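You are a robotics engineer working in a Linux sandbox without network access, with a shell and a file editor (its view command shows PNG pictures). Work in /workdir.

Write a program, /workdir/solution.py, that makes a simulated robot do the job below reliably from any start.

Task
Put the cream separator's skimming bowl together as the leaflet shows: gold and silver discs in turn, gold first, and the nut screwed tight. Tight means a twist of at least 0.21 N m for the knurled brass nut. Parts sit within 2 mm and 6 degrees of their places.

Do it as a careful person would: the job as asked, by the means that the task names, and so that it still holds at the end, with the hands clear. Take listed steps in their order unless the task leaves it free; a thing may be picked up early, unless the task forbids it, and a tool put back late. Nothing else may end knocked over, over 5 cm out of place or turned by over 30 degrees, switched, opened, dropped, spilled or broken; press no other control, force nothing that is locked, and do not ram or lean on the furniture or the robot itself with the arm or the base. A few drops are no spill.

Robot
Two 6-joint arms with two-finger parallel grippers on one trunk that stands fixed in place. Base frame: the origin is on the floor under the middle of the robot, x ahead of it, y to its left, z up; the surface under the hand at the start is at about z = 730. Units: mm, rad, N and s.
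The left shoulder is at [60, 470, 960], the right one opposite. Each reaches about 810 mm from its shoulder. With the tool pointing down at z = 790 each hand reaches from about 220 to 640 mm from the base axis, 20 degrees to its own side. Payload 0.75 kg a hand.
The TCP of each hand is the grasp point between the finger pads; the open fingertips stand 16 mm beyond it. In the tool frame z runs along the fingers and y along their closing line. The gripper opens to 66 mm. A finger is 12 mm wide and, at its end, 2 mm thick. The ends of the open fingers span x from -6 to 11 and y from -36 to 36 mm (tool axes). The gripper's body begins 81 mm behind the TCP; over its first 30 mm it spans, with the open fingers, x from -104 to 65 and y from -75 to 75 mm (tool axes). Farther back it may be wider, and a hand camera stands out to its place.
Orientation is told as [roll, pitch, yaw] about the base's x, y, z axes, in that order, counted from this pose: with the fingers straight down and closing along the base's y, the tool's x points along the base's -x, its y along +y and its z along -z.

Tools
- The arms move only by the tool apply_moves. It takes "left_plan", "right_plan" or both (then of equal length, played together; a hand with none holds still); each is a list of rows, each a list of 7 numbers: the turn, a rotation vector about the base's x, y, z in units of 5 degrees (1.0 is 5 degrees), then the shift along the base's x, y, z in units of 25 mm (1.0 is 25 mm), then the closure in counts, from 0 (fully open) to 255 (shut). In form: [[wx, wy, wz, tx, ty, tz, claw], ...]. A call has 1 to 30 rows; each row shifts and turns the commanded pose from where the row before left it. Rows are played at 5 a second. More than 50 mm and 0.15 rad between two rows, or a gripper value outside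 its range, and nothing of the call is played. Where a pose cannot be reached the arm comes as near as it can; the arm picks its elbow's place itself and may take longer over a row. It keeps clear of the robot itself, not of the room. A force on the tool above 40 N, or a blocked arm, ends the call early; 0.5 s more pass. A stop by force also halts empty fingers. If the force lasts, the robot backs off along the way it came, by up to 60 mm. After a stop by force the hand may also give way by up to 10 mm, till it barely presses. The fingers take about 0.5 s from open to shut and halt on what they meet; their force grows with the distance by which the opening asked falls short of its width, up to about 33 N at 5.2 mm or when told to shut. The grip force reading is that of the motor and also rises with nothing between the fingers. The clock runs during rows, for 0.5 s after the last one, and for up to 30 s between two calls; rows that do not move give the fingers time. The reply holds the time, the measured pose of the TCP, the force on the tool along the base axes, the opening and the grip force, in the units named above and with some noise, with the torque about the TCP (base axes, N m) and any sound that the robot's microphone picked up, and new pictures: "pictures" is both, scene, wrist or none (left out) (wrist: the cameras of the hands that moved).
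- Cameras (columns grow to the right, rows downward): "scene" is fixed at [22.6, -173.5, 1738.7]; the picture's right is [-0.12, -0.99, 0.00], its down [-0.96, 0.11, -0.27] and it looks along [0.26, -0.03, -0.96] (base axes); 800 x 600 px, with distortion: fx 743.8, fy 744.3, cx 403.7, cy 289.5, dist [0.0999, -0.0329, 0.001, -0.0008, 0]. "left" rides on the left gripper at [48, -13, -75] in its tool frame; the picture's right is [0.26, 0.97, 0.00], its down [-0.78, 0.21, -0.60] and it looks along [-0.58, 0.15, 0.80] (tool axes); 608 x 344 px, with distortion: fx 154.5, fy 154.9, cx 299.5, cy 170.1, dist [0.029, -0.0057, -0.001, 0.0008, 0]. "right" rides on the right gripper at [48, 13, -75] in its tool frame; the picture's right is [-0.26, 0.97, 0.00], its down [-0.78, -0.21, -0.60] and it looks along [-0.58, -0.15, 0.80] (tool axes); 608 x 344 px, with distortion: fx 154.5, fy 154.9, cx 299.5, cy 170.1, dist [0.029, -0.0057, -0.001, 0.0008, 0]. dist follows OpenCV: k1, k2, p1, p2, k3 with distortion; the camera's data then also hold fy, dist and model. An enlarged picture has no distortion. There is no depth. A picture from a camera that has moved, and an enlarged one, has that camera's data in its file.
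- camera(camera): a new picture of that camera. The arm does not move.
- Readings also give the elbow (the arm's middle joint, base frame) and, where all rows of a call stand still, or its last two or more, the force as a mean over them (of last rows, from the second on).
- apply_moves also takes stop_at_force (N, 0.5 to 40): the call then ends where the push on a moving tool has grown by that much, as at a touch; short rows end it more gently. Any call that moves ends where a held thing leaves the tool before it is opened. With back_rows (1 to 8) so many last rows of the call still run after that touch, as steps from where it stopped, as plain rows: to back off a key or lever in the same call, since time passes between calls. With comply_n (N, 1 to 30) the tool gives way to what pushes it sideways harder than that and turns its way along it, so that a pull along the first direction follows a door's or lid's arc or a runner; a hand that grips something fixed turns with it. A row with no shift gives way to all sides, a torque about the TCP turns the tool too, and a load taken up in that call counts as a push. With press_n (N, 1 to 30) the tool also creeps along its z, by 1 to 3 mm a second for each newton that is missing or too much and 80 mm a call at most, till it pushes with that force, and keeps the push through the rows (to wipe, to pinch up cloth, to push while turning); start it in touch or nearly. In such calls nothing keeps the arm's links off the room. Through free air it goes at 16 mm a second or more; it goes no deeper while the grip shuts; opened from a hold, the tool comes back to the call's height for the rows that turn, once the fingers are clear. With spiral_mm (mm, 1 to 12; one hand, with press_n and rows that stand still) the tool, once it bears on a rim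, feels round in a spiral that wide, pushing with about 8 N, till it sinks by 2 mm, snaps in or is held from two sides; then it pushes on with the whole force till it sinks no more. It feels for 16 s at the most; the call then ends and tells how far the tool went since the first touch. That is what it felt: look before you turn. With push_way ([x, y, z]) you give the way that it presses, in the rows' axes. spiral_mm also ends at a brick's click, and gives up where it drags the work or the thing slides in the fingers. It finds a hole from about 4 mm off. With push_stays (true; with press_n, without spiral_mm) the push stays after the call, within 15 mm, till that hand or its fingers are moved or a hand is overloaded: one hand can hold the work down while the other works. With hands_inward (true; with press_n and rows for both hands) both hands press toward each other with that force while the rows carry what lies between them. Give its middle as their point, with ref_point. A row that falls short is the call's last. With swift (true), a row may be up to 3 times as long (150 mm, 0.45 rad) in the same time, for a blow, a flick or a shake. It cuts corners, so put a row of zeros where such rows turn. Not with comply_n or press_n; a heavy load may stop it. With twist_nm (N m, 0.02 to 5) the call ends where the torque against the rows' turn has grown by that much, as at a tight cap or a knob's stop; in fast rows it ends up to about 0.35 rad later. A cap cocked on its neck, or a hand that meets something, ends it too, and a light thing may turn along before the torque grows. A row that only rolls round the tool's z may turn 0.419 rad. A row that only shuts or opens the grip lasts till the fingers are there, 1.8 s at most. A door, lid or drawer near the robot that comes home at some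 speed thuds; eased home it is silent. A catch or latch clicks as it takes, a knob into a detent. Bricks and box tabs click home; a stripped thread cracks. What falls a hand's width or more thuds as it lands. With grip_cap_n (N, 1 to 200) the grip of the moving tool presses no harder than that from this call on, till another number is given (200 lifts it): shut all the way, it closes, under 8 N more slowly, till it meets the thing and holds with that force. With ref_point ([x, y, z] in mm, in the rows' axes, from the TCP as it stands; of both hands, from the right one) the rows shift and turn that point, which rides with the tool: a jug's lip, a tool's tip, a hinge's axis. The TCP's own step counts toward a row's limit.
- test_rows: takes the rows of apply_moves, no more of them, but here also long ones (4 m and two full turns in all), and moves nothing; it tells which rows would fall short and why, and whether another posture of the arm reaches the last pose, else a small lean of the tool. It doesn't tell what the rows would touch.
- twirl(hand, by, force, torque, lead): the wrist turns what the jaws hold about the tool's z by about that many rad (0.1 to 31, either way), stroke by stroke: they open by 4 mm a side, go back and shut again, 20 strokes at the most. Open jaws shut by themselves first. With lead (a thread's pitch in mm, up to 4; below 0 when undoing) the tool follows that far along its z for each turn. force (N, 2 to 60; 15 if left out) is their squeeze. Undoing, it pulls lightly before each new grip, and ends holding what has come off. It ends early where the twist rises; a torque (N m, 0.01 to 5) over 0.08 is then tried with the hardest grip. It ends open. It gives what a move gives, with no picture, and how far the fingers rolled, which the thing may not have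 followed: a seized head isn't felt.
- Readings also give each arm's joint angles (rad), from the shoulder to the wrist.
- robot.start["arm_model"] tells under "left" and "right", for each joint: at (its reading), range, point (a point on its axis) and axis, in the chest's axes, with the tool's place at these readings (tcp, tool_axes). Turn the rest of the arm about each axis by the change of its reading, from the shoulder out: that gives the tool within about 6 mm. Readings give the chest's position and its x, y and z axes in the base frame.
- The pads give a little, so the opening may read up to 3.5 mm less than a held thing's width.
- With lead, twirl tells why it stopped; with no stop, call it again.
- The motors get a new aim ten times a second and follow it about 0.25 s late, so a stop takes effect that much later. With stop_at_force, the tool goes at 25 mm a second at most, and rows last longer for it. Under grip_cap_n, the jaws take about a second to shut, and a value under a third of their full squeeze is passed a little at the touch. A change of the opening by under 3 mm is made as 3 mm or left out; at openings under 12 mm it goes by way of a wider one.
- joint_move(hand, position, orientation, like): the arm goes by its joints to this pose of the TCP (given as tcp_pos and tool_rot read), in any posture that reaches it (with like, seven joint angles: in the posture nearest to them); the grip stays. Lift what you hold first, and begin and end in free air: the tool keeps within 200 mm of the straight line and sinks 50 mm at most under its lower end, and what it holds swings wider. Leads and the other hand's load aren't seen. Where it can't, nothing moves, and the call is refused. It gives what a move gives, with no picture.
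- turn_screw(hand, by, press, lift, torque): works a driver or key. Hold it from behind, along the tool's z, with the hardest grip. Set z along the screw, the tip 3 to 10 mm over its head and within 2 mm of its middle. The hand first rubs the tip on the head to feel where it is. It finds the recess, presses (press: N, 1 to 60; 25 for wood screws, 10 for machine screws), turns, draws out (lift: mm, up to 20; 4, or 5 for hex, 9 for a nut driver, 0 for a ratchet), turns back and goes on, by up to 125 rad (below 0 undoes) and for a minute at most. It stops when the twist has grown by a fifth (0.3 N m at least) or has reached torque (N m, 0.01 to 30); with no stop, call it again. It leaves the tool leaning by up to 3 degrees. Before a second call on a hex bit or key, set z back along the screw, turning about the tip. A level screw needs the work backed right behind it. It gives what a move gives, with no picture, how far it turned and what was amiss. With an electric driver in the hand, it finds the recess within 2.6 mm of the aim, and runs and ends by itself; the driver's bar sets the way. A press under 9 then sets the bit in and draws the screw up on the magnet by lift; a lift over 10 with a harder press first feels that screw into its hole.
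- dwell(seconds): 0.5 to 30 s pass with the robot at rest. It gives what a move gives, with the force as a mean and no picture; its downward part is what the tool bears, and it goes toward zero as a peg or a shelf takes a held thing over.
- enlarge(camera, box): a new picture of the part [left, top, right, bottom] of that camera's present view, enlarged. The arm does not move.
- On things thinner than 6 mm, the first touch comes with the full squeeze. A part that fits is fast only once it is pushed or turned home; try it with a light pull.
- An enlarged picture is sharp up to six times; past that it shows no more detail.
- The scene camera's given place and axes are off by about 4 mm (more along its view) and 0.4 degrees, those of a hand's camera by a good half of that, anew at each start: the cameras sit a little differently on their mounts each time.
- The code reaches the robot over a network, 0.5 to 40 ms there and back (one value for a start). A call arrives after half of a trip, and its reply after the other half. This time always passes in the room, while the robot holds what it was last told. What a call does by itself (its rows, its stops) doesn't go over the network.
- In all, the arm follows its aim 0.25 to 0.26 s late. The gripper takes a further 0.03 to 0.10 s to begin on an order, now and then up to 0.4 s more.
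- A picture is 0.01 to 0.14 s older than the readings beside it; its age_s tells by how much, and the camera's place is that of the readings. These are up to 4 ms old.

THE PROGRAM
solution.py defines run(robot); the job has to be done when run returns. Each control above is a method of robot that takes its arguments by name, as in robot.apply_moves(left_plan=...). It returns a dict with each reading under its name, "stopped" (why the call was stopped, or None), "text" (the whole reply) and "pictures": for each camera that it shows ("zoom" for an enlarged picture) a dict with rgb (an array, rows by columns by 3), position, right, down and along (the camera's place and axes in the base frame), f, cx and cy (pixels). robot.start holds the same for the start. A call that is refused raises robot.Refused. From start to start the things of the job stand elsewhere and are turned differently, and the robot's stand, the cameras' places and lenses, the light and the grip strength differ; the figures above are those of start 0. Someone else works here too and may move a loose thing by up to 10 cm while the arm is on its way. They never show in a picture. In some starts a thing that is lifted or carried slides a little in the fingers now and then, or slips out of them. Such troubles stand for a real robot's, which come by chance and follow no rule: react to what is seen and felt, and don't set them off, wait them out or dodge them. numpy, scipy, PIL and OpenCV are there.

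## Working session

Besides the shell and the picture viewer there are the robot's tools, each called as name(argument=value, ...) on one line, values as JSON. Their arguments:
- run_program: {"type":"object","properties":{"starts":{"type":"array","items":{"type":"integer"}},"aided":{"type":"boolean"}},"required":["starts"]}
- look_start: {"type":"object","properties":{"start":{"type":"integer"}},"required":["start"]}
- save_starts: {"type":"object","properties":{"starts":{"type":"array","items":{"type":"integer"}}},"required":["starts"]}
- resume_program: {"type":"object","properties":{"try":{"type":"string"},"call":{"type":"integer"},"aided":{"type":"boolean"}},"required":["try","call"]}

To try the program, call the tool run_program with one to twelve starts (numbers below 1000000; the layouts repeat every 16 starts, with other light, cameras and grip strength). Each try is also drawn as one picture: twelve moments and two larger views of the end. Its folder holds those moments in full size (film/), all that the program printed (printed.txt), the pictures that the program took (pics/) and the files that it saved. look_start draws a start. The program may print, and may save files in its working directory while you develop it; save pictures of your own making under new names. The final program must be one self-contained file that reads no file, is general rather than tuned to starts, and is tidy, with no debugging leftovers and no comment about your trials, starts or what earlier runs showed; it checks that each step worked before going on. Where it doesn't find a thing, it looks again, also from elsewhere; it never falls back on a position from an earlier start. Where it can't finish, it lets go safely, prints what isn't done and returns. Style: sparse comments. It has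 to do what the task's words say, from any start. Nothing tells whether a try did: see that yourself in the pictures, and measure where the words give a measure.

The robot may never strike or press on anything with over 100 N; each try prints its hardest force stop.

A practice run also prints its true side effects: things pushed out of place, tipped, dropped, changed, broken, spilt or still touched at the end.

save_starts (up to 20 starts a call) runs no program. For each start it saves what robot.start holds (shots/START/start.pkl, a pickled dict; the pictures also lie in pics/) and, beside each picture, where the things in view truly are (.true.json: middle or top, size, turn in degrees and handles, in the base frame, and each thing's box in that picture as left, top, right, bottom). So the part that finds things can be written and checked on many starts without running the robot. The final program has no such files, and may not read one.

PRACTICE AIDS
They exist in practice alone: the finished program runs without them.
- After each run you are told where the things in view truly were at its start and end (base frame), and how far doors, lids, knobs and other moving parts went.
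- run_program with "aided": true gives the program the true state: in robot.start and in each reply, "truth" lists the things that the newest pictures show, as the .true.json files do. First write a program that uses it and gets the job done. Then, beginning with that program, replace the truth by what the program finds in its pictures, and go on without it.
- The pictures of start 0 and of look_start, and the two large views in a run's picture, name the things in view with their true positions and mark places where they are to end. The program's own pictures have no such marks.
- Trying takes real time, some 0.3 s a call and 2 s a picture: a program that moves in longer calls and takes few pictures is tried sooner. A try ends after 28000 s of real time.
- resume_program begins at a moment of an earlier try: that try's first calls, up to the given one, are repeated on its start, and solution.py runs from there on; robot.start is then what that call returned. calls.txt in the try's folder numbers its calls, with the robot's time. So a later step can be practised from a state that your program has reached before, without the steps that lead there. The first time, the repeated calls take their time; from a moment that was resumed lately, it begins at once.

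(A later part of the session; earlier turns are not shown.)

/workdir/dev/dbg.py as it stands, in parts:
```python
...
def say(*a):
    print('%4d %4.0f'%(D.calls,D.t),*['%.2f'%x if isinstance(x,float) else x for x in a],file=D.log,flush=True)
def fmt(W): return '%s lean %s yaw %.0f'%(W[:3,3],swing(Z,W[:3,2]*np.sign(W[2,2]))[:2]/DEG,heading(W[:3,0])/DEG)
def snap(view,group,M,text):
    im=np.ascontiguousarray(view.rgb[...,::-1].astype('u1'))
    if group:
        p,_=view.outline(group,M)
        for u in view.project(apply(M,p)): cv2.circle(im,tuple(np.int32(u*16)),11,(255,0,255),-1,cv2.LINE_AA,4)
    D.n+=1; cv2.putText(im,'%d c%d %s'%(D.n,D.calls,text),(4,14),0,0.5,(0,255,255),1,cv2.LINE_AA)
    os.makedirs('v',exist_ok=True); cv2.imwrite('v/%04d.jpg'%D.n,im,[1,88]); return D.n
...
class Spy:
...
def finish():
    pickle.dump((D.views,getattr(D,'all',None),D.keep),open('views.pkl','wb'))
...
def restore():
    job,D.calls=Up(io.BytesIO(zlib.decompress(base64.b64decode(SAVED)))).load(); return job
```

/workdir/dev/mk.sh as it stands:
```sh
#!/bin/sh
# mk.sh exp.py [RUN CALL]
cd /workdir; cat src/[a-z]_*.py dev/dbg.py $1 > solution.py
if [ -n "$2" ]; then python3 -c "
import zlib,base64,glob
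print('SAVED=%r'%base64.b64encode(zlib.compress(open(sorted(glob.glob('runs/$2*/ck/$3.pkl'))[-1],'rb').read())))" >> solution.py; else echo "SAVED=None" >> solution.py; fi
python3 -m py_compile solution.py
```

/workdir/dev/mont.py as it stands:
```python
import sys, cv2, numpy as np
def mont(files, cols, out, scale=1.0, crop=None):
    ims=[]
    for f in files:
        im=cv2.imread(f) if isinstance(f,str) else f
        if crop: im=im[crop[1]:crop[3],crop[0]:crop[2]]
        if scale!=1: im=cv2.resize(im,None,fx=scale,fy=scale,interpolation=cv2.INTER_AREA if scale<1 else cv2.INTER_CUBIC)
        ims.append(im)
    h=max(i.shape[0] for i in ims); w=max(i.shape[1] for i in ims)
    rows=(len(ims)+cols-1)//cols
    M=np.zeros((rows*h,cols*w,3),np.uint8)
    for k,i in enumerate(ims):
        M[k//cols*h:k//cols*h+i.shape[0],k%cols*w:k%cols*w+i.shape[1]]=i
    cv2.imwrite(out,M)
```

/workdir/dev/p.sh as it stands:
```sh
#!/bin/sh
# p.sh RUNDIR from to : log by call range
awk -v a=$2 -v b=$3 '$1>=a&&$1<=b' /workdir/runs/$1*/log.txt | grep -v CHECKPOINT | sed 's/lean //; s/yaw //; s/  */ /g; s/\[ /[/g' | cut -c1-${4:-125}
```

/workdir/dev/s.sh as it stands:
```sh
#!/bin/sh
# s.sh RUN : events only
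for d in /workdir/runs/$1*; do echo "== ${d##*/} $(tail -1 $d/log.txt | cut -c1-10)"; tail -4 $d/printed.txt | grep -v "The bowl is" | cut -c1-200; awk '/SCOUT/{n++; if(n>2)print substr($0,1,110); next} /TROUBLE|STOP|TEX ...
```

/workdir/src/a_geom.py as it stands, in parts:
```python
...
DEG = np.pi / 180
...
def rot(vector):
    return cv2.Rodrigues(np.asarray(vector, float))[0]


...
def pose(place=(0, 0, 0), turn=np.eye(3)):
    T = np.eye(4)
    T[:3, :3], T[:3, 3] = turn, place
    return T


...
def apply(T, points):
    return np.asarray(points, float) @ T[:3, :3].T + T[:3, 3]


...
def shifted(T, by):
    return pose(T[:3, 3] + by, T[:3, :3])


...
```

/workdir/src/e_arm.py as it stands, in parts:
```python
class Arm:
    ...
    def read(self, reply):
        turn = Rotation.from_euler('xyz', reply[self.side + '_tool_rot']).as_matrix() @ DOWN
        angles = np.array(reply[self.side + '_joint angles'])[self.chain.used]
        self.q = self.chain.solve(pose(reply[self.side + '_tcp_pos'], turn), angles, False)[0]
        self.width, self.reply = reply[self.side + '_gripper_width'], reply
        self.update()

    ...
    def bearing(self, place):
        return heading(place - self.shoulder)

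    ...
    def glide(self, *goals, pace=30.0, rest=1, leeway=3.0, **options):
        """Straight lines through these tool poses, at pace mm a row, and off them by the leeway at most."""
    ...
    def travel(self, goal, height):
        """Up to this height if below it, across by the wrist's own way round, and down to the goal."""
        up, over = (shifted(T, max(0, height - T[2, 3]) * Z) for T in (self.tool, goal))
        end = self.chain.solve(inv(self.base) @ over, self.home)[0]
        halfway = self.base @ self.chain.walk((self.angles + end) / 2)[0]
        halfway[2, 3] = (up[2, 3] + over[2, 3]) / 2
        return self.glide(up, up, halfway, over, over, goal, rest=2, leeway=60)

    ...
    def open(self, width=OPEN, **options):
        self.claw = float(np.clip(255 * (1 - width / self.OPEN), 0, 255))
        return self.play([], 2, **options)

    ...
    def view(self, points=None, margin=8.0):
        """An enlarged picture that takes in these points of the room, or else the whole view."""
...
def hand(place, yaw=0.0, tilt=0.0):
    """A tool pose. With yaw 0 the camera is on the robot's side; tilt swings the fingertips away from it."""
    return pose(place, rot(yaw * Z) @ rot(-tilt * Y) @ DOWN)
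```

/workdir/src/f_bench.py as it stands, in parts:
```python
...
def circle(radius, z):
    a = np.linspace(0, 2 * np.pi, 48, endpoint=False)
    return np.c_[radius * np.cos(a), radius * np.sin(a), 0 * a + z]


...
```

run_program(starts=[16,17,18,24,25,27,28,29,30,31])

```text
start 16: the program ran to its end; ended at 481 s after 252 calls; force stops 0; side effects: none; picture: runs/030_start16/film.png
truly, at the start (base frame, mm): bowl foot with spindle middle [239.0, -201.0, 779.0], turned -111.0 degrees; red sealing ring middle [358.0, -277.0, 744.0], turned -52.0 degrees; feed tube middle [569.0, -455.0, 757.0], turned -35.0 degrees; gold cone disc middle [363.0, 22.0, 760.0], turned -95.0 degrees; silver cone disc middle [269.0, -57.0, 760.0], turned -95.0 degrees; gold cone disc middle [283.0, 116.0, 760.0], turned -95.0 degrees; silver cone disc middle [449.0, 15.0, 760.0], turned -95.0 degrees; gold cone disc middle [356.0, -64.0, 760.0], turned -95.0 degrees; silver cone disc middle [370.0, 109.0, 760.0], turned -95.0 degrees; gold cone disc middle [442.0, -71.0, 760.0], turned -95.0 degrees; silver cone disc middle [276.0, 29.0, 760.0], turned -95.0 degrees; gold cone disc middle [456.0, 102.0, 760.0], turned -95.0 degrees; white top cone middle [275.0, -384.0, 743.0], turned -110.0 degrees; bowl hood middle [410.0, -541.0, 763.0], turned -90.0 degrees; knurled brass nut middle [337.0, -497.0, 737.0], turned 161.0 degrees; pegged seal rest middle [358.0, -277.0, 739.0], turned -52.0 degrees
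truly, at the end (base frame, mm): bowl foot with spindle middle [405.0, -160.0, 793.0], turned -91.0 degrees; red sealing ring middle [325.0, -91.0, 752.0], turned -98.0 degrees; feed tube middle [569.0, -455.0, 757.0], turned -35.0 degrees; gold cone disc middle [363.0, 22.0, 760.0], turned -95.0 degrees; silver cone disc middle [268.0, -58.0, 760.0], turned -97.0 degrees; gold cone disc middle [283.0, 116.0, 760.0], turned -95.0 degrees; silver cone disc middle [449.0, 15.0, 760.0], turned -95.0 degrees; gold cone disc middle [356.0, -64.0, 760.0], turned -95.0 degrees; silver cone disc middle [370.0, 109.0, 760.0], turned -95.0 degrees; gold cone disc middle [442.0, -71.0, 760.0], turned -95.0 degrees; silver cone disc middle [276.0, 29.0, 760.0], turned -95.0 degrees; gold cone disc middle [456.0, 102.0, 760.0], turned -95.0 degrees; white top cone middle [275.0, -384.0, 743.0], turned -110.0 degrees; bowl hood middle [410.0, -541.0, 763.0], turned -90.0 degrees; knurled brass nut middle [337.0, -497.0, 737.0], turned 161.0 degrees; short end board middle [405.0, 395.0, 769.0], turned -90.0 degrees
Stopped because the ring was not found. Not done: ring, feed tube, gold disc 1, silver disc 1, gold disc 2, silver disc 2, gold disc 3, silver disc 3, gold disc 4, silver disc 4, gold disc 5, top cone, hood, nut.

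start 17: the program ran to its end; ended at 1300 s after 646 calls; force stops 0; side effects: none; picture: runs/030_start17/film.png
truly, at the start (base frame, mm): bowl foot with spindle middle [461.0, -198.0, 778.0], turned -83.0 degrees; red sealing ring middle [321.0, -332.0, 744.0], turned -88.0 degrees; feed tube middle [481.0, -470.0, 757.0], turned -91.0 degrees; gold cone disc middle [372.0, 100.0, 760.0], turned -97.0 degrees; silver cone disc middle [275.0, 24.0, 760.0], turned -97.0 degrees; gold cone disc middle [295.0, 197.0, 760.0], turned -97.0 degrees; silver cone disc middle [458.0, 90.0, 760.0], turned -97.0 degrees; gold cone disc middle [362.0, 14.0, 760.0], turned -97.0 degrees; silver cone disc middle [382.0, 187.0, 760.0], turned -97.0 degrees; gold cone disc middle [448.0, 4.0, 760.0], turned -97.0 degrees; silver cone disc middle [285.0, 110.0, 760.0], turned -97.0 degrees; gold cone disc middle [468.0, 177.0, 760.0], turned -97.0 degrees; white top cone middle [295.0, -447.0, 743.0], turned -7.0 degrees; bowl hood middle [381.0, -457.0, 763.0], turned 2.0 degrees; knurled brass nut middle [345.0, -567.0, 737.0], turned 141.0 degrees; pegged draining board middle [372.0, 100.0, 750.0], turned -97.0 degrees
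truly, at the end (base frame, mm): bowl foot with spindle middle [405.0, -160.0, 793.0], turned -89.0 degrees; red sealing ring middle [405.0, -161.0, 763.0], turned -148.0 degrees; feed tube middle [406.0, -160.0, 796.0], turned -47.0 degrees; gold cone disc middle [406.0, -160.0, 785.0], turned -114.0 degrees; silver cone disc middle [406.0, -160.0, 782.0], turned -114.0 degrees; gold cone disc middle [406.0, -160.0, 802.0], turned -116.0 degrees; silver cone disc middle [406.0, -160.0, 799.0], turned -130.0 degrees; gold cone disc middle [405.0, -160.0, 779.0], turned -114.0 degrees; silver cone disc middle [406.0, -160.0, 793.0], turned -130.0 degrees; gold cone disc middle [406.0, -159.0, 790.0], turned -99.0 degrees; silver cone disc middle [406.0, -160.0, 787.0], turned -128.0 degrees; gold cone disc middle [406.0, -160.0, 796.0], turned -161.0 degrees; bowl hood middle [406.0, -160.0, 798.0], turned -175.0 degrees; knurled brass nut middle [405.0, -160.0, 839.0], turned 170.0 degrees; short end board middle [405.0, 395.0, 769.0], turned -90.0 degrees; short end board middle [405.0, 335.0, 769.0], turned -90.0 degrees
The bowl is assembled and the nut is tight.

start 18: the program ran to its end; ended at 1042 s after 586 calls; force stops 0; side effects: none; picture: runs/030_start18/film.png
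truly, at the start (base frame, mm): bowl foot with spindle middle [278.0, -148.0, 779.0], turned 150.0 degrees; red sealing ring middle [340.0, -323.0, 744.0], turned -93.0 degrees; feed tube middle [345.0, -460.0, 757.0], turned 113.0 degrees; gold cone disc middle [371.0, 59.0, 760.0], turned -98.0 degrees; silver cone disc middle [273.0, -16.0, 760.0], turned -98.0 degrees; gold cone disc middle [296.0, 156.0, 760.0], turned -98.0 degrees; silver cone disc middle [457.0, 47.0, 760.0], turned -98.0 degrees; gold cone disc middle [360.0, -28.0, 760.0], turned -98.0 degrees; silver cone disc middle [382.0, 145.0, 760.0], turned -98.0 degrees; gold cone disc middle [446.0, -39.0, 760.0], turned -98.0 degrees; silver cone disc middle [285.0, 70.0, 760.0], turned -98.0 degrees; gold cone disc middle [469.0, 134.0, 760.0], turned -98.0 degrees; white top cone middle [249.0, -304.0, 743.0], turned 142.0 degrees; bowl hood middle [464.0, -443.0, 763.0], turned -23.0 degrees; knurled brass nut middle [244.0, -537.0, 737.0], turned 0.0 degrees; pegged draining board middle [371.0, 59.0, 750.0], turned -98.0 degrees
truly, at the end (base frame, mm): bowl foot with spindle middle [405.0, -160.0, 793.0], turned 89.0 degrees; red sealing ring middle [406.0, -160.0, 763.0], turned 55.0 degrees; gold cone disc middle [405.0, -160.0, 784.0], turned -114.0 degrees; silver cone disc middle [404.0, -160.0, 787.0], turned -115.0 degrees; gold cone disc middle [404.0, -159.0, 796.0], turned -117.0 degrees; silver cone disc middle [404.0, -160.0, 793.0], turned -99.0 degrees; gold cone disc middle [405.0, -160.0, 779.0], turned -114.0 degrees; silver cone disc middle [404.0, -160.0, 799.0], turned -130.0 degrees; gold cone disc middle [404.0, -160.0, 790.0], turned -99.0 degrees; silver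 cone disc middle [405.0, -160.0, 782.0], turned -114.0 degrees; gold cone disc middle [405.0, -160.0, 802.0], turned -118.0 degrees; bowl hood middle [404.0, -160.0, 798.0], turned -37.0 degrees; knurled brass nut middle [405.0, -160.0, 839.0], turned 33.0 degrees; short end board middle [405.0, 395.0, 769.0], turned -90.0 degrees; short end board middle [405.0, 335.0, 769.0], turned -90.0 degrees; slotted end rest middle [405.0, 365.0, 742.0], turned -90.0 degrees
The bowl is assembled and the nut is tight.

start 24: the program ran to its end; ended at 1083 s after 621 calls; force stops 0; side effects: none; picture: runs/030_start24/film.png
truly, at the start (base frame, mm): bowl foot with spindle middle [287.0, -113.0, 779.0], turned 8.0 degrees; red sealing ring middle [319.0, -308.0, 744.0], turned -111.0 degrees; feed tube middle [284.0, -525.0, 757.0], turned -146.0 degrees; gold cone disc middle [368.0, 87.0, 760.0], turned -93.0 degrees; silver cone disc middle [276.0, 6.0, 760.0], turned -93.0 degrees; gold cone disc middle [287.0, 179.0, 760.0], turned -93.0 degrees; silver cone disc middle [455.0, 82.0, 760.0], turned -93.0 degrees; gold cone disc middle [363.0, 1.0, 760.0], turned -93.0 degrees; silver cone disc middle [373.0, 174.0, 760.0], turned -93.0 degrees; gold cone disc middle [450.0, -5.0, 760.0], turned -93.0 degrees; silver cone disc middle [281.0, 93.0, 760.0], turned -93.0 degrees; gold cone disc middle [460.0, 169.0, 760.0], turned -93.0 degrees; white top cone middle [322.0, -429.0, 743.0], turned -115.0 degrees; bowl hood middle [433.0, -435.0, 763.0], turned 43.0 degrees; knurled brass nut middle [486.0, -543.0, 737.0], turned -33.0 degrees; square socket rest middle [455.0, -295.0, 740.0], turned -90.0 degrees
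truly, at the end (base frame, mm): bowl foot with spindle middle [405.0, -160.0, 793.0], turned -2.0 degrees; red sealing ring middle [405.0, -160.0, 763.0], turned -123.0 degrees; feed tube middle [405.0, -160.0, 796.0], turned -89.0 degrees; gold cone disc middle [405.0, -160.0, 785.0], turned -112.0 degrees; silver cone disc middle [405.0, -160.0, 782.0], turned -112.0 degrees; gold cone disc middle [405.0, -160.0, 802.0], turned -110.0 degrees; silver cone disc middle [405.0, -160.0, 799.0], turned -123.0 degrees; gold cone disc middle [405.0, -160.0, 779.0], turned -112.0 degrees; silver cone disc middle [404.0, -160.0, 793.0], turned -124.0 degrees; gold cone disc middle [405.0, -161.0, 790.0], turned -94.0 degrees; silver cone disc middle [405.0, -160.0, 787.0], turned -126.0 degrees; gold cone disc middle [405.0, -160.0, 796.0], turned -153.0 degrees; white top cone middle [405.0, -160.0, 811.0], turned -86.0 degrees; bowl hood middle [405.0, -160.0, 798.0], turned 54.0 degrees; knurled brass nut middle [405.0, -160.0, 839.0], turned 5.0 degrees; short end board middle [405.0, 395.0, 769.0], turned -90.0 degrees
The bowl is assembled and the nut is tight.

start 25: the program ran to its end; ended at 1253 s after 585 calls; force stops 0; side effects: none; picture: runs/030_start25/film.png
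truly, at the start (base frame, mm): bowl foot with spindle middle [455.0, -280.0, 787.0], turned -110.0 degrees; red sealing ring middle [333.0, -341.0, 744.0], turned -60.0 degrees; feed tube middle [470.0, -427.0, 757.0], turned -167.0 degrees; gold cone disc middle [371.0, 49.0, 760.0], turned -93.0 degrees; silver cone disc middle [280.0, -34.0, 760.0], turned -93.0 degrees; gold cone disc middle [288.0, 140.0, 760.0], turned -93.0 degrees; silver cone disc middle [458.0, 44.0, 760.0], turned -93.0 degrees; gold cone disc middle [367.0, -38.0, 760.0], turned -93.0 degrees; silver cone disc middle [375.0, 136.0, 760.0], turned -93.0 degrees; gold cone disc middle [453.0, -42.0, 760.0], turned -93.0 degrees; silver cone disc middle [284.0, 53.0, 760.0], turned -93.0 degrees; gold cone disc middle [462.0, 131.0, 760.0], turned -93.0 degrees; white top cone middle [311.0, -210.0, 743.0], turned 148.0 degrees; bowl hood middle [296.0, -534.0, 763.0], turned 120.0 degrees; knurled brass nut middle [249.0, -357.0, 737.0], turned 79.0 degrees; pegged seal rest middle [333.0, -341.0, 739.0], turned -60.0 degrees
truly, at the end (base frame, mm): bowl foot with spindle middle [405.0, -160.0, 793.0], turned -90.0 degrees; red sealing ring middle [406.0, -159.0, 763.0], turned 32.0 degrees; feed tube middle [405.0, -160.0, 796.0], turned -88.0 degrees; gold cone disc middle [405.0, -160.0, 785.0], turned -106.0 degrees; silver cone disc middle [405.0, -160.0, 782.0], turned -106.0 degrees; gold cone disc middle [405.0, -159.0, 790.0], turned -118.0 degrees; silver cone disc middle [405.0, -159.0, 793.0], turned -88.0 degrees; gold cone disc middle [405.0, -160.0, 779.0], turned -106.0 degrees; silver cone disc middle [405.0, -160.0, 799.0], turned -174.0 degrees; gold cone disc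 middle [405.0, -159.0, 796.0], turned -87.0 degrees; silver cone disc middle [405.0, -160.0, 787.0], turned -109.0 degrees; gold cone disc middle [405.0, -160.0, 802.0], turned -113.0 degrees; white top cone middle [405.0, -160.0, 811.0], turned 132.0 degrees; bowl hood middle [406.0, -159.0, 798.0], turned 67.0 degrees; knurled brass nut middle [405.0, -160.0, 839.0], turned 86.0 degrees; short end board middle [405.0, 395.0, 769.0], turned -90.0 degrees
The bowl is assembled and the nut is tight.

start 27: the program ran to its end; ended at 1208 s after 639 calls; force stops 0; side effects: none; picture: runs/030_start27/film.png
truly, at the start (base frame, mm): bowl foot with spindle middle [338.0, -148.0, 779.0], turned -117.0 degrees; red sealing ring middle [287.0, -273.0, 744.0], turned -73.0 degrees; feed tube middle [276.0, -435.0, 757.0], turned -10.0 degrees; gold cone disc middle [365.0, 88.0, 760.0], turned -88.0 degrees; silver cone disc middle [281.0, -2.0, 760.0], turned -88.0 degrees; gold cone disc middle [274.0, 171.0, 760.0], turned -88.0 degrees; silver cone disc middle [452.0, 92.0, 760.0], turned -88.0 degrees; gold cone disc middle [368.0, 1.0, 760.0], turned -88.0 degrees; silver cone disc middle [361.0, 175.0, 760.0], turned -88.0 degrees; gold cone disc middle [455.0, 5.0, 760.0], turned -88.0 degrees; silver cone disc middle [278.0, 85.0, 760.0], turned -88.0 degrees; gold cone disc middle [448.0, 178.0, 760.0], turned -88.0 degrees; white top cone middle [400.0, -410.0, 743.0], turned -38.0 degrees; bowl hood middle [591.0, -523.0, 763.0], turned 65.0 degrees; knurled brass nut middle [257.0, -529.0, 737.0], turned 44.0 degrees; pegged draining board middle [365.0, 88.0, 750.0], turned -88.0 degrees
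truly, at the end (base frame, mm): bowl foot with spindle middle [405.0, -160.0, 793.0], turned -90.0 degrees; red sealing ring middle [404.0, -160.0, 763.0], turned 5.0 degrees; gold cone disc middle [405.0, -160.0, 784.0], turned -106.0 degrees; silver cone disc middle [405.0, -160.0, 782.0], turned -106.0 degrees; gold cone disc middle [405.0, -160.0, 802.0], turned -91.0 degrees; silver cone disc middle [405.0, -160.0, 799.0], turned -124.0 degrees; gold cone disc middle [405.0, -161.0, 779.0], turned -106.0 degrees; silver cone disc middle [405.0, -161.0, 793.0], turned -123.0 degrees; gold cone disc middle [405.0, -160.0, 790.0], turned -91.0 degrees; silver cone disc middle [405.0, -161.0, 787.0], turned -123.0 degrees; gold cone disc middle [405.0, -160.0, 796.0], turned -154.0 degrees; white top cone middle [404.0, -160.0, 811.0], turned -14.0 degrees; bowl hood middle [404.0, -160.0, 798.0], turned -112.0 degrees; knurled brass nut middle [405.0, -160.0, 839.0], turned 76.0 degrees; short end board middle [405.0, 395.0, 769.0], turned -90.0 degrees; short end board middle [405.0, 335.0, 769.0], turned -90.0 degrees
The bowl is assembled and the nut is tight.

start 28: the program ran to its end; ended at 1159 s after 621 calls; force stops 0; side effects: none; picture: runs/030_start28/film.png
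truly, at the start (base frame, mm): bowl foot with spindle middle [455.0, -219.0, 780.0], turned -175.0 degrees; red sealing ring middle [364.0, -298.0, 744.0], turned -89.0 degrees; feed tube middle [303.0, -413.0, 757.0], turned -156.0 degrees; gold cone disc middle [348.0, 83.0, 760.0], turned -90.0 degrees; silver cone disc middle [261.0, -5.0, 760.0], turned -90.0 degrees; gold cone disc middle [260.0, 169.0, 760.0], turned -90.0 degrees; silver cone disc middle [435.0, 83.0, 760.0], turned -90.0 degrees; gold cone disc middle [348.0, -4.0, 760.0], turned -90.0 degrees; silver cone disc middle [347.0, 170.0, 760.0], turned -90.0 degrees; gold cone disc middle [435.0, -4.0, 760.0], turned -90.0 degrees; silver cone disc middle [261.0, 82.0, 760.0], turned -90.0 degrees; gold cone disc middle [434.0, 170.0, 760.0], turned -90.0 degrees; white top cone middle [324.0, -199.0, 743.0], turned 101.0 degrees; bowl hood middle [334.0, -504.0, 763.0], turned -173.0 degrees; knurled brass nut middle [253.0, -515.0, 737.0], turned 0.0 degrees; pegged draining board middle [348.0, 83.0, 750.0], turned -90.0 degrees
truly, at the end (base frame, mm): bowl foot with spindle middle [405.0, -160.0, 793.0], turned -180.0 degrees; red sealing ring middle [404.0, -161.0, 763.0], turned -121.0 degrees; gold cone disc middle [404.0, -160.0, 785.0], turned -107.0 degrees; silver cone disc middle [404.0, -161.0, 788.0], turned -107.0 degrees; gold cone disc middle [404.0, -160.0, 802.0], turned -121.0 degrees; silver cone disc middle [404.0, -161.0, 793.0], turned -106.0 degrees; gold cone disc middle [404.0, -160.0, 779.0], turned -105.0 degrees; silver cone disc middle [404.0, -160.0, 799.0], turned -121.0 degrees; gold cone disc middle [404.0, -160.0, 790.0], turned -93.0 degrees; silver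 cone disc middle [404.0, -160.0, 782.0], turned -122.0 degrees; gold cone disc middle [404.0, -160.0, 796.0], turned -121.0 degrees; white top cone middle [405.0, -160.0, 811.0], turned 83.0 degrees; bowl hood middle [405.0, -160.0, 798.0], turned -95.0 degrees; knurled brass nut middle [405.0, -160.0, 839.0], turned 49.0 degrees; short end board middle [405.0, 395.0, 769.0], turned -90.0 degrees; short end board middle [405.0, 335.0, 769.0], turned -90.0 degrees
The bowl is assembled and the nut is tight.

start 29: the program ran to its end; ended at 979 s after 545 calls; force stops 0; side effects: none; picture: runs/030_start29/film.png
truly, at the start (base frame, mm): bowl foot with spindle middle [331.0, -415.0, 779.0], turned 92.0 degrees; red sealing ring middle [332.0, -313.0, 744.0], turned -80.0 degrees; feed tube middle [461.0, -420.0, 757.0], turned 10.0 degrees; gold cone disc middle [361.0, 25.0, 760.0], turned -98.0 degrees; silver cone disc middle [263.0, -50.0, 760.0], turned -98.0 degrees; gold cone disc middle [287.0, 122.0, 760.0], turned -98.0 degrees; silver cone disc middle [448.0, 13.0, 760.0], turned -98.0 degrees; gold cone disc middle [350.0, -62.0, 760.0], turned -98.0 degrees; silver cone disc middle [373.0, 111.0, 760.0], turned -98.0 degrees; gold cone disc middle [436.0, -73.0, 760.0], turned -98.0 degrees; silver cone disc middle [275.0, 36.0, 760.0], turned -98.0 degrees; gold cone disc middle [459.0, 99.0, 760.0], turned -98.0 degrees; white top cone middle [322.0, -178.0, 743.0], turned -84.0 degrees; bowl hood middle [467.0, -506.0, 763.0], turned -175.0 degrees; knurled brass nut middle [250.0, -491.0, 737.0], turned -3.0 degrees; pegged seal rest middle [332.0, -313.0, 739.0], turned -80.0 degrees
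truly, at the end (base frame, mm): bowl foot with spindle middle [405.0, -160.0, 793.0], turned 90.0 degrees; red sealing ring middle [405.0, -161.0, 763.0], turned -124.0 degrees; feed tube middle [405.0, -160.0, 796.0], turned 55.0 degrees; gold cone disc middle [405.0, -160.0, 779.0], turned -114.0 degrees; silver cone disc middle [406.0, -161.0, 787.0], turned -112.0 degrees; gold cone disc middle [406.0, -160.0, 790.0], turned -129.0 degrees; silver cone disc middle [405.0, -160.0, 793.0], turned -98.0 degrees; gold cone disc middle [406.0, -161.0, 785.0], turned -112.0 degrees; silver cone disc middle [405.0, -160.0, 799.0], turned -116.0 degrees; gold cone disc middle [405.0, -160.0, 796.0], turned -69.0 degrees; silver cone disc middle [406.0, -160.0, 782.0], turned -117.0 degrees; gold cone disc middle [405.0, -160.0, 802.0], turned -129.0 degrees; white top cone middle [406.0, -160.0, 811.0], turned -101.0 degrees; bowl hood middle [406.0, -160.0, 798.0], turned 105.0 degrees; knurled brass nut middle [405.0, -160.0, 839.0], turned 31.0 degrees; short end board middle [405.0, 395.0, 769.0], turned -90.0 degrees
The bowl is assembled and the nut is tight.

start 30: the program ran to its end; ended at 495 s after 256 calls; force stops 0; side effects: none; picture: runs/030_start30/film.png
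truly, at the start (base frame, mm): bowl foot with spindle middle [494.0, -324.0, 787.0], turned -67.0 degrees; red sealing ring middle [385.0, -338.0, 744.0], turned -88.0 degrees; feed tube middle [526.0, -190.0, 757.0], turned -157.0 degrees; gold cone disc middle [416.0, 25.0, 760.0], turned -81.0 degrees; silver cone disc middle [344.0, -74.0, 760.0], turned -81.0 degrees; gold cone disc middle [317.0, 98.0, 760.0], turned -81.0 degrees; silver cone disc middle [502.0, 39.0, 760.0], turned -81.0 degrees; gold cone disc middle [430.0, -60.0, 760.0], turned -81.0 degrees; silver cone disc middle [403.0, 111.0, 760.0], turned -81.0 degrees; gold cone disc middle [516.0, -47.0, 760.0], turned -81.0 degrees; silver cone disc middle [330.0, 12.0, 760.0], turned -81.0 degrees; gold cone disc middle [489.0, 125.0, 760.0], turned -81.0 degrees; white top cone middle [296.0, -353.0, 743.0], turned -12.0 degrees; bowl hood middle [325.0, -456.0, 763.0], turned -60.0 degrees; knurled brass nut middle [527.0, -514.0, 737.0], turned -119.0 degrees; pegged seal rest middle [385.0, -338.0, 739.0], turned -88.0 degrees
truly, at the end (base frame, mm): bowl foot with spindle middle [455.0, -210.0, 793.0], turned -91.0 degrees; red sealing ring middle [106.0, -168.0, 48.0], turned -174.0 degrees; feed tube middle [526.0, -190.0, 757.0], turned -157.0 degrees; gold cone disc middle [416.0, 25.0, 760.0], turned -81.0 degrees; silver cone disc middle [344.0, -74.0, 760.0], turned -81.0 degrees; gold cone disc middle [317.0, 98.0, 760.0], turned -81.0 degrees; silver cone disc middle [502.0, 39.0, 760.0], turned -81.0 degrees; gold cone disc middle [430.0, -60.0, 760.0], turned -81.0 degrees; silver cone disc middle [403.0, 111.0, 760.0], turned -81.0 degrees; gold cone disc middle [516.0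, -47.0, 760.0], turned -81.0 degrees; silver cone disc middle [330.0, 12.0, 760.0], turned -81.0 degrees; gold cone disc middle [489.0, 125.0, 760.0], turned -81.0 degrees; white top cone middle [296.0, -353.0, 743.0], turned -12.0 degrees; bowl hood middle [325.0, -456.0, 763.0], turned -60.0 degrees; knurled brass nut middle [527.0, -514.0, 737.0], turned -119.0 degrees; carved flower block middle [340.0, 315.0, 741.0], turned -90.0 degrees
Stopped because the ring was not found. Not done: ring, feed tube, gold disc 1, silver disc 1, gold disc 2, silver disc 2, gold disc 3, silver disc 3, gold disc 4, silver disc 4, gold disc 5, top cone, hood, nut.

start 31: the program ran to its end; ended at 1036 s after 579 calls; force stops 0; side effects: none; picture: runs/030_start31/film.png
truly, at the start (base frame, mm): bowl foot with spindle middle [295.0, -344.0, 779.0], turned -141.0 degrees; red sealing ring middle [404.0, -343.0, 744.0], turned -97.0 degrees; feed tube middle [320.0, -510.0, 757.0], turned 163.0 degrees; gold cone disc middle [418.0, -34.0, 760.0], turned -92.0 degrees; silver cone disc middle [328.0, -117.0, 760.0], turned -92.0 degrees; gold cone disc middle [334.0, 57.0, 760.0], turned -92.0 degrees; silver cone disc middle [505.0, -37.0, 760.0], turned -92.0 degrees; gold cone disc middle [415.0, -120.0, 760.0], turned -92.0 degrees; silver cone disc middle [421.0, 53.0, 760.0], turned -92.0 degrees; gold cone disc middle [502.0, -124.0, 760.0], turned -92.0 degrees; silver cone disc middle [331.0, -30.0, 760.0], turned -92.0 degrees; gold cone disc middle [508.0, 50.0, 760.0], turned -92.0 degrees; white top cone middle [307.0, -222.0, 743.0], turned -109.0 degrees; bowl hood middle [494.0, -484.0, 763.0], turned 30.0 degrees; knurled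 brass nut middle [404.0, -508.0, 737.0], turned 160.0 degrees; pegged seal rest middle [404.0, -343.0, 739.0], turned -97.0 degrees
truly, at the end (base frame, mm): bowl foot with spindle middle [455.0, -210.0, 793.0], turned 180.0 degrees; red sealing ring middle [455.0, -210.0, 763.0], turned -135.0 degrees; feed tube middle [456.0, -210.0, 796.0], turned -157.0 degrees; gold cone disc middle [456.0, -209.0, 779.0], turned -103.0 degrees; silver cone disc middle [455.0, -210.0, 793.0], turned -119.0 degrees; gold cone disc middle [455.0, -210.0, 785.0], turned -123.0 degrees; silver cone disc middle [455.0, -210.0, 799.0], turned -103.0 degrees; gold cone disc middle [456.0, -210.0, 790.0], turned -98.0 degrees; silver cone disc middle [456.0, -210.0, 787.0], turned -116.0 degrees; silver cone disc middle [455.0, -210.0, 782.0], turned -123.0 degrees; gold cone disc middle [456.0, -210.0, 802.0], turned -136.0 degrees; white top cone middle [455.0, -210.0, 811.0], turned -127.0 degrees; bowl hood middle [455.0, -210.0, 798.0], turned 64.0 degrees; knurled brass nut middle [455.0, -210.0, 839.0], turned 57.0 degrees; short end board middle [455.0, 345.0, 769.0], turned -90.0 degrees; carved flower block middle [340.0, 315.0, 741.0], turned -90.0 degrees
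The bowl is assembled and the nut is tight.
```

```bash
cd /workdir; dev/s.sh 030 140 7
```

```text
== 030_start16  249  474 
Stopped because the ring was not found. Not done: ring, feed tube, gold disc 1, silver disc 1, gold disc 2, silver disc 2, gold disc 3, silver disc 3, gold disc 4, silver disc 4, gold disc 5, top cone
 92 192 NOTE Trouble the ring has swung so that a finger would meet the spindle [-42.9 -115.4 51.4] [6.1 -7.8] -39
 134 252 SEATED ring 31.00 0.36 [-0. -0.7 31.4] [0.3 0.1] 0
 136 256 SEATED ring 31.00 0.40 [0.7 -0.8 31.2] [0.5 0.2] 0
 137 261 TEXT apply_moves ['heard: thud']
 138 261 SEATED ring 31.00 0.39 [-0.8 1.1 29.9] [-0.5 -0.3] -0
 138 261 NOTE not seated ring 0.39 [-0.8 1.1 29.9] [-0.5 -0.3] -0 False
 138 261 NOTE Trouble the ring does not sit right
== 030_start17  641 1292 
 73 176 NOTE held up foot 4.99 [0.8 -0.1 24. ] [-0.1 -0.1] 90 [-0.9, -1.5, 13.7]
== 030_start18  583 1036 
== 030_start24  616 1075 
 534 748 SCOUT right 1 hood [60 -234 0 0] 0.79;
== 030_start25  582 1247 
 544 1070 NOTE Trouble a pose is out of reach of the right arm
== 030_start27  636 1202 
 342 544 NOTE held up silver disc 3.76 [-125.4 158.5 25.1] [-0.1 0.1] -60 [-2.0, 3.2, 4.9]
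== 030_start28  618 1153 
 77 192 NOTE held up foot 6.02 [0.5 0.4 25. ] [0.3 -0.3] 90 [-4.1, -4.4, 15.5]
 490 716 SCOUT right 1 top [-95 61 0 1] 0.88;
 578 908 NOTE Trouble the nut is not on its thread
== 030_start29  542  973 
 117 223 SCOUT right 1 feed [-4 -268 0 0] 0.87;
== 030_start30  253  488 
Stopped because the ring was not found. Not done: ring, feed tube, gold disc 1, silver disc 1, gold disc 2, silver disc 2, gold disc 3, silver disc 3, gold disc 4, silver disc 4, gold disc 5, top cone
 110 208 SEATED ring 31.00 0.46 [-1.1 1.2 31.4] [-0.5 -0.5] 0
 112 212 SEATED ring 31.00 0.54 [-0.3 -1.9 33.6] [0.5 -0.6] -0
 114 218 SEATED ring 31.00 0.46 [-1.7 0.6 31.7] [-0.4 -0.8] 0
 114 218 NOTE not seated ring 0.46 [-1.7 0.6 31.7] [-0.4 -0.8] 0 False
 114 218 NOTE Trouble the ring does not sit right
 117 220 SEATED ring 31.00 0.47 [-1.6 0.9 31.2] [-0.4 -0.5] 0
 119 226 SEATED ring 31.00 0.43 [0. -1.3 31.9] [0.6 -0.1] -0
== 030_start31  576 1031 
 119 228 STOP apply_moves stopped in row 5 (right hand): the held thing left the tool; the commanded pose is now the measured one
 119 228 TEXT apply_moves ['stopped in row 5 (right hand): the held thing left the tool; the commanded pose is now the measured one']
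 119 228 NOTE Slipped the feed tube slips out of the fingers [-135.9 -298. 30.3] [0.1 -0.4] -15
 126 236 SCOUT right 1 feed [-137 -297 -1 0] 0.83;
 505 711 STOP apply_moves stopped in row 7 (right hand): the held thing left the tool; the commanded pose is now the measured one
 505 711 TEXT apply_moves ['heard: thud', 'stopped in row 7 (right hand): the held thing left the tool; the commanded pose is now the measur
 505 711 NOTE Slipped the nut slips out of the fingers [-34.7 -262.7 149.6] [-0.1 -0.1] 4
```

```bash
cd /workdir && dev/p.sh 030_start16 76 138 135 | grep -v "HOLDER\|SEATED foot\|FOOT" | head -44; echo; dev/p.sh 030_start30 84 110 135 | grep -v "HOLDER" | head -22
```

```text
 79 173 STEP ring
 81 177 v29 RING m 0.79 n 144 [-44.8 -117.3 10.1] [-0.1 0.5] 30 d [1.7 1.5 -0.3]
 83 182 v30 RING m 0.73 n 93 [-45.2 -118.8 11.2] [-0.1 0.2] -39 d [-0.4 -1.5 1. ]
 85 183 v31 RING m 0.72 n 87 [-45.5 -119. 11.4] [-0.1 0.2] -39 d [-0.3 -0.2 0.2]
 88 186 AT ring [0.3 -1.1 -0.3]
 89 189 GRIP ring 3.50 13.60
 92 192 v32 RING m 0.48 n 68 [-61.8 -139.7 45.5] [15. -12.2] 141 d [0.2 -0.9 0.4]
 92 192 v33 RING m 0.75 n 70 [-62.6 -139.8 47.5] [18. -17.5] 141 d [0.2 -0.2 0.1]
 92 192 v34 RING m 0.73 n 69 [-62.7 -139.5 47.5] [16.6 -19.2] 140 d [0.2 -0. 0.1]
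 92 192 v35 RING m 0.73 n 70 [-62.3 -139.6 46.4] [18.8 -17.6] 141 d [0.1 -0.4 0.4]
 92 192 NOTE Trouble the ring has swung so that a finger would meet the spindle [-42.9 -115.4 51.4] [6.1 -7.8] -39
 107 214 v36 RING m 0.79 n 144 [-44.3 -116.8 10.5] [-0.4 -0.5] 36 d [-0.1 2.1 -0.8]
 109 221 v37 RING m 0.71 n 96 [-44.2 -118.1 11.4] [-0.1 0.1] -39 d [0.1 -1.2 0.8]
 111 223 v38 RING m 0.72 n 86 [-44.1 -118.3 11.6] [-0.1 0.3] -39 d [0.1 -0.3 0.2]
 113 226 AT ring [-0.1 0.2 -0.3]
 114 228 GRIP ring 3.20 13.90
 117 231 v39 RING m 0.79 n 69 [-61.6 -143.5 45.1] [13.9 -12.5] 141 d [1.1 -1.7 0.8]
 117 231 HELD [3.2 30.2 20.7] [11.7 0.7] 180 [-0.6 1. 30.7]
 119 236 v40 RING m 0.82 n 69 [19.1 -19. 146.5] [11.1 9.5] -134 d [0.1 -0. 0.2]
 121 238 v41 RING m 0.81 n 69 [22.9 -21. 127.4] [8.9 7.8] -135 d [0. -0. 0.1]
 128 247 HOVER ring [0.7 0.6 43.6] [-0. -0.6] 45 [0.2 0.2] True
 129 248 INSIDE 0.72 ring [0.1 -0.1 41.7] [-0. -0.6] 45 [0.2, -0.7, 1.9]
 129 248 END 0.72 ring [0.1 -0.1 41.7] [-0. -0.6] 45 [0.2, -0.7, 1.9]
 134 252 v44 RING m 0.36 n 95 [-0. -0.7 31.4] [0.3 0.1] 0 d [-0.3 -0.9 0.4]
 134 252 SEATED ring 31.00 0.36 [-0. -0.7 31.4] [0.3 0.1] 0
 136 256 v46 RING m 0.40 n 96 [0.7 -0.8 31.2] [0.5 0.2] 0 d [0.5 -1. 0.2]
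 136 256 SEATED ring 31.00 0.40 [0.7 -0.8 31.2] [0.5 0.2] 0
 137 261 TEXT apply_moves ['heard: thud']
 138 261 v48 RING m 0.39 n 80 [-0.8 1.1 29.9] [-0.5 -0.3] -0 d [-1. 0.9 -1.1]
 138 261 SEATED ring 31.00 0.39 [-0.8 1.1 29.9] [-0.5 -0.3] -0
 138 261 v49 RING m 0.65 n 102 [-3. 0. 35.2] [0.4 1.6] 0 d [-0.2 -0.1 0.2]
 138 261 NOTE not seated ring 0.39 [-0.8 1.1 29.9] [-0.5 -0.3] -0 False
 138 261 NOTE Trouble the ring does not sit right

 85 179 v28 RING m 0.78 n 104 [-70.5 -128.1 11.8] [0.2 0. ] 81 d [-1.1 0.2 1.8]
 87 180 v29 RING m 0.79 n 95 [-70.6 -128.5 12. ] [0.2 -0. ] 81 d [-0.1 -0.3 0.2]
 89 183 AT ring [-0.3 -1.3 -1.1]
 90 185 GRIP ring 3.40 13.30
 93 188 v30 RING m 0.85 n 65 [-100.2 -124.1 43.8] [-2.3 -16.7] -99 d [0.1 0.9 0.1]
 93 188 HELD [2.7 -30.3 21.6] [-13.4 -0.3] -180 [1.7 -1.5 30.9]
 95 192 v31 RING m 0.81 n 65 [-15.2 22.4 144.4] [-14.6 -8.4] -151 d [0.1 0. -0.2]
 97 194 v32 RING m 0.83 n 65 [-17. 26.7 127.1] [-11.3 -6.7] -150 d [0. -0.1 -0.1]
 98 194 v33 FOOT m 0.68 n 273 [-0.2 0.1 0.6] [0.2 -0.3] -0 d [0.3 0.5 0.6]
 104 202 HOVER ring [0.4 0.1 44.3] [0.2 0.2] 30 [-0.2 0.1] True
 105 204 INSIDE 0.12 ring [0.2 0.1 41.1] [0.2 0.2] 30 [0.8, 1.1, 1.7]
 105 204 END 0.12 ring [0.2 0.1 41.1] [0.2 0.2] 30 [0.8, 1.1, 1.7]
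 110 208 v35 RING m 0.46 n 97 [-1.1 1.2 31.4] [-0.5 -0.5] 0 d [-0.9 1.1 0.4]
 110 208 SEATED ring 31.00 0.46 [-1.1 1.2 31.4] [-0.5 -0.5] 0
```

```bash
cd /workdir && python3 - <<'E'
import sys; sys.path.insert(0,'dev')
from mont import mont
a='runs/030_start16/v/%04d.jpg'; b='runs/030_start30/v/%04d.jpg'
mont([a%41,a%44,a%46,a%48,b%32,b%35,b%37,b%39],4,'dev/m0.png',0.6)
E
dev/p.sh 030_start30 111 150 110 | grep -v "HOLDER" | grep -v SEATED | head -14
```

```text
 112 212 v37 RING m 0.54 n 100 [-0.3 -1.9 33.6] [0.5 -0.6] -0 d [-0.1 -2. 2.6]
 114 218 v39 RING m 0.46 n 99 [-1.7 0.6 31.7] [-0.4 -0.8] 0 d [-1.5 0.5 0.7]
 114 218 v40 RING m 0.69 n 100 [-3. 0.2 35.1] [0.4 1.6] 0 d [0.2 0.1 0.1]
 114 218 NOTE not seated ring 0.46 [-1.7 0.6 31.7] [-0.4 -0.8] 0 False
 114 218 NOTE Trouble the ring does not sit right
 117 220 v42 RING m 0.47 n 98 [-1.6 0.9 31.2] [-0.4 -0.5] 0 d [-1.5 0.8 0.2]
 119 226 v44 RING m 0.43 n 97 [0. -1.3 31.9] [0.6 -0.1] -0 d [0.2 -1.4 0.9]
 121 231 v46 RING m 0.49 n 97 [-1.3 0.9 31.5] [-0.1 -0.7] 0 d [-1.2 0.9 0.5]
 121 231 v47 RING m 0.34 n 109 [-2.7 -0.4 38.7] [12.3 -11.6] -1 d [0.4 -0.5 -0.3]
 121 231 NOTE not seated ring 0.49 [-1.3 0.9 31.5] [-0.1 -0.7] 0 False
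 138 266 TEXT apply_moves ['heard: thud, thud']
 141 271 SCOUT right 10
 141 271 NOTE Trouble the ring was not found
 145 276 v49 RING m 0.54 n 99 [-1.6 -1.4 33.7] [0.4 -0.4] -0 d [-1.5 -1.5 2.7]
```

View /workdir/dev/m0.png

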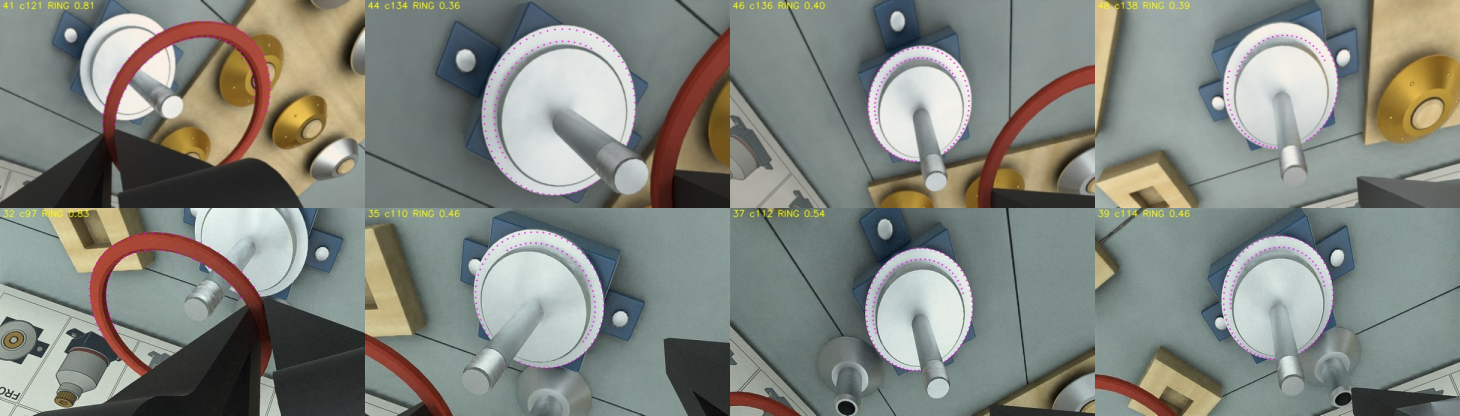

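```bash
cd /workdir && for d in runs/030_* runs/028_* ; do echo "${d#runs/} $(grep -E 'GRIP ring|AT ring' $d/log.txt | tail -2 | cut -c14-40 | tr '\n' ' ') $(grep -A4 'GRIP ring' $d/log.txt | grep HELD | tail -1 | cut -c15-60) $(grep 'END.* ring' $d/log.txt | tail -1| cut -c14-20)"; done | sed 's/  */ /g'; ls runs/030_start16/pics | sed -n '44,56p' | tr '\n' ' '; ls runs/030_start16/film
```

```text
030_start16 ring [-0.1 0.2 -0.3] P ring 3.20 13.90 [ 3.2 30.2 20.7] lean [11.7 0.7] yaw 180 [-0 0.72 r
030_start17 ring [ 0.7 -0.2 -0.6] P ring 3.70 13.80 [ 3. -30.5 21.3] lean [-13.2 0.3] yaw -1 0.18 r
030_start18 ring [ 1.1 0.7 -0.2] P ring 4.10 13.40 [ 3.7 -30.4 22.4] lean [-13.6 0.7] yaw -1 -0.90 
030_start24 ring [ 1.6 -0.7 0.4] P ring 4.20 12.40 [ 3.4 -31.1 19.6] lean [-8.7 1.2] yaw -180 -0.12 
030_start25 ring [0.2 0.3 0.5] P ring 3.90 13.70 [ 3.5 -30.4 20.5] lean [-11.8 0.6] yaw 18 0.19 r
030_start27 ring [-0.8 -0.5 -0.4] P ring 4.60 14.40 [ 3. 29.7 21.6] lean [14.9 -0.1] yaw -179 [ 0.93 r
030_start28 ring [-1.3 -0.8 0.4] P ring 3.70 13.60 [ 3.4 -30.5 21.8] lean [-11.9 -0.1] yaw -1 -0.72 
030_start29 ring [ 0.4 0.2 -0. ] P ring 4.00 13.00 [ 3.5 -30.3 21.7] lean [-12.8 -0.2] yaw -1 0.14 r
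030_start30 ring [-0.3 -1.3 -1.1] P ring 3.40 13.30 [ 2.7 -30.3 21.6] lean [-13.4 -0.3] yaw -1 0.12 r
030_start31 ring [-0.1 -0.6 -0.9] P ring 4.00 13.60 [ 3.1 -30.8 20.2] lean [-10.9 0.8] yaw 18 1.00 r
028_start10 ring [ 1.1 -0.2 -0.1] P ring 4.20 12.30 [ 3.2 -30.6 21.9] lean [-13. 1.] yaw 180 -0.43 
028_start12 ring [-0.2 -0.7 0.6] P ring 3.80 13.30 [ 3.6 -30.1 21.4] lean [-12. -0.5] yaw 18 0.32 r
028_start3 ring [-0.6 -0.5 -0.8] P ring 3.30 13.70 [ 2.8 -30.5 20.8] lean [-12.6 0.5] yaw -1 0.31 r
028_start4 ring [0.5 0.1 0.6] P ring 4.30 13.70 [ 3.5 -30.1 22.6] lean [-13.2 0.4] yaw 18 -0.09 
028_start5 ring [-0.4 -1.6 0.5] P ring 4.00 14.00 [ 3.7 -30.6 21.1] lean [-10.2 0. ] yaw -1 -0.13 
028_start6 ring [ 0.7 -0.6 0.1] P ring 4.00 13.10 [ 3.7 -30.5 21.9] lean [-12. 0.3] yaw -1 -0.05 
028_start7 ring [-0.1 0.5 -0.2] P ring 4.60 13.80 [ 2.8 29.9 20.8] lean [14.2 -0.5] yaw -180 [- 1.41 r
028_start9 ring [-0.6 0.5 0.2] P ring 3.50 14.20 [ 3.1 -30.4 20.5] lean [-11.6 0.3] yaw 17 0.17 r
046_zoom.png 048_zoom.json 048_zoom.png 051_zoom.json 051_zoom.png 054_zoom.json 054_zoom.png 058_zoom.json 058_zoom.png 060_zoom.json 060_zoom.png 063_zoom.json 063_zoom.png 00_0s.png
01_24s.png
02_59s.png
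03_78s.png
04_121s.png
05_155s.png
06_187s.png
07_236s.png
08_278s.png
09_328s.png
10_411s.png
11_481s.png
```

```bash
cd /workdir && ls runs/030_start30/ck | tr '\n' ' '; sed -n '104,108p' runs/030_start30/calls.txt; cat > dev/x8.py <<'E'


def run(robot):
    robot=Spy(robot)
    try:
        b=restore(); a,l=b.right,b.left; a.read(robot.start); l.read(robot.start); a.aim=a.q+a.bias; a.claw=255.0
        show=np.array([0,0,45.]); bearing=l.bearing(show); T=hand((0,0,0),bearing,50*DEG)
        l.travel(shifted(T, show - rot(bearing * Z) @ (220, 0, -60) - T[:3, :3] @ l.eye[:3, 3]), b.HIGH)
        def look(t):
            p=apply(a.tool,(3,0,13)); v=l.view(p+np.vstack([circle(45,-25),circle(45,25)]),0); snap(v,None,None,t)
            v=a.view(p+np.vstack([circle(25,-5),circle(25,5)]),0); snap(v,None,None,t); say(t,a.width,a.reply['right_gripper_force'],fmt(a.tool))
        look('held'); a.open(13.2); look('open13')
        a.glide(a.tool@pose(-8*Z),pace=4,trust=0); look('up8')
        a.open(0,grip_cap_n=6); a.open(13.2); look('regrip')
        a.open(24); look('open24'); a.open(13)
        for k in range(2): a.read(robot.apply_moves(right_plan=[[0,0,0,0,0,-0.2,a.claw],[0,0,0,0,0,0.8,a.claw],[0,0,0,0,0,-0.6,a.claw],[0,0,0,0,0,0,a.claw]]))
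        look('shake')
    except Exception: traceback.print_exc()
    finish()
E
dev/mk.sh dev/x8.py 030_start30 $(ls runs/030_start30/ck | sed 's/.pkl//' | sort -n | tail -1)
```

```text
24.pkl 36.pkl 43.pkl 81.pkl 104 202.5 s apply_moves
105 203.7 s apply_moves
106 204.8 s apply_moves
107 206.0 s apply_moves
108 207.3 s apply_moves
```

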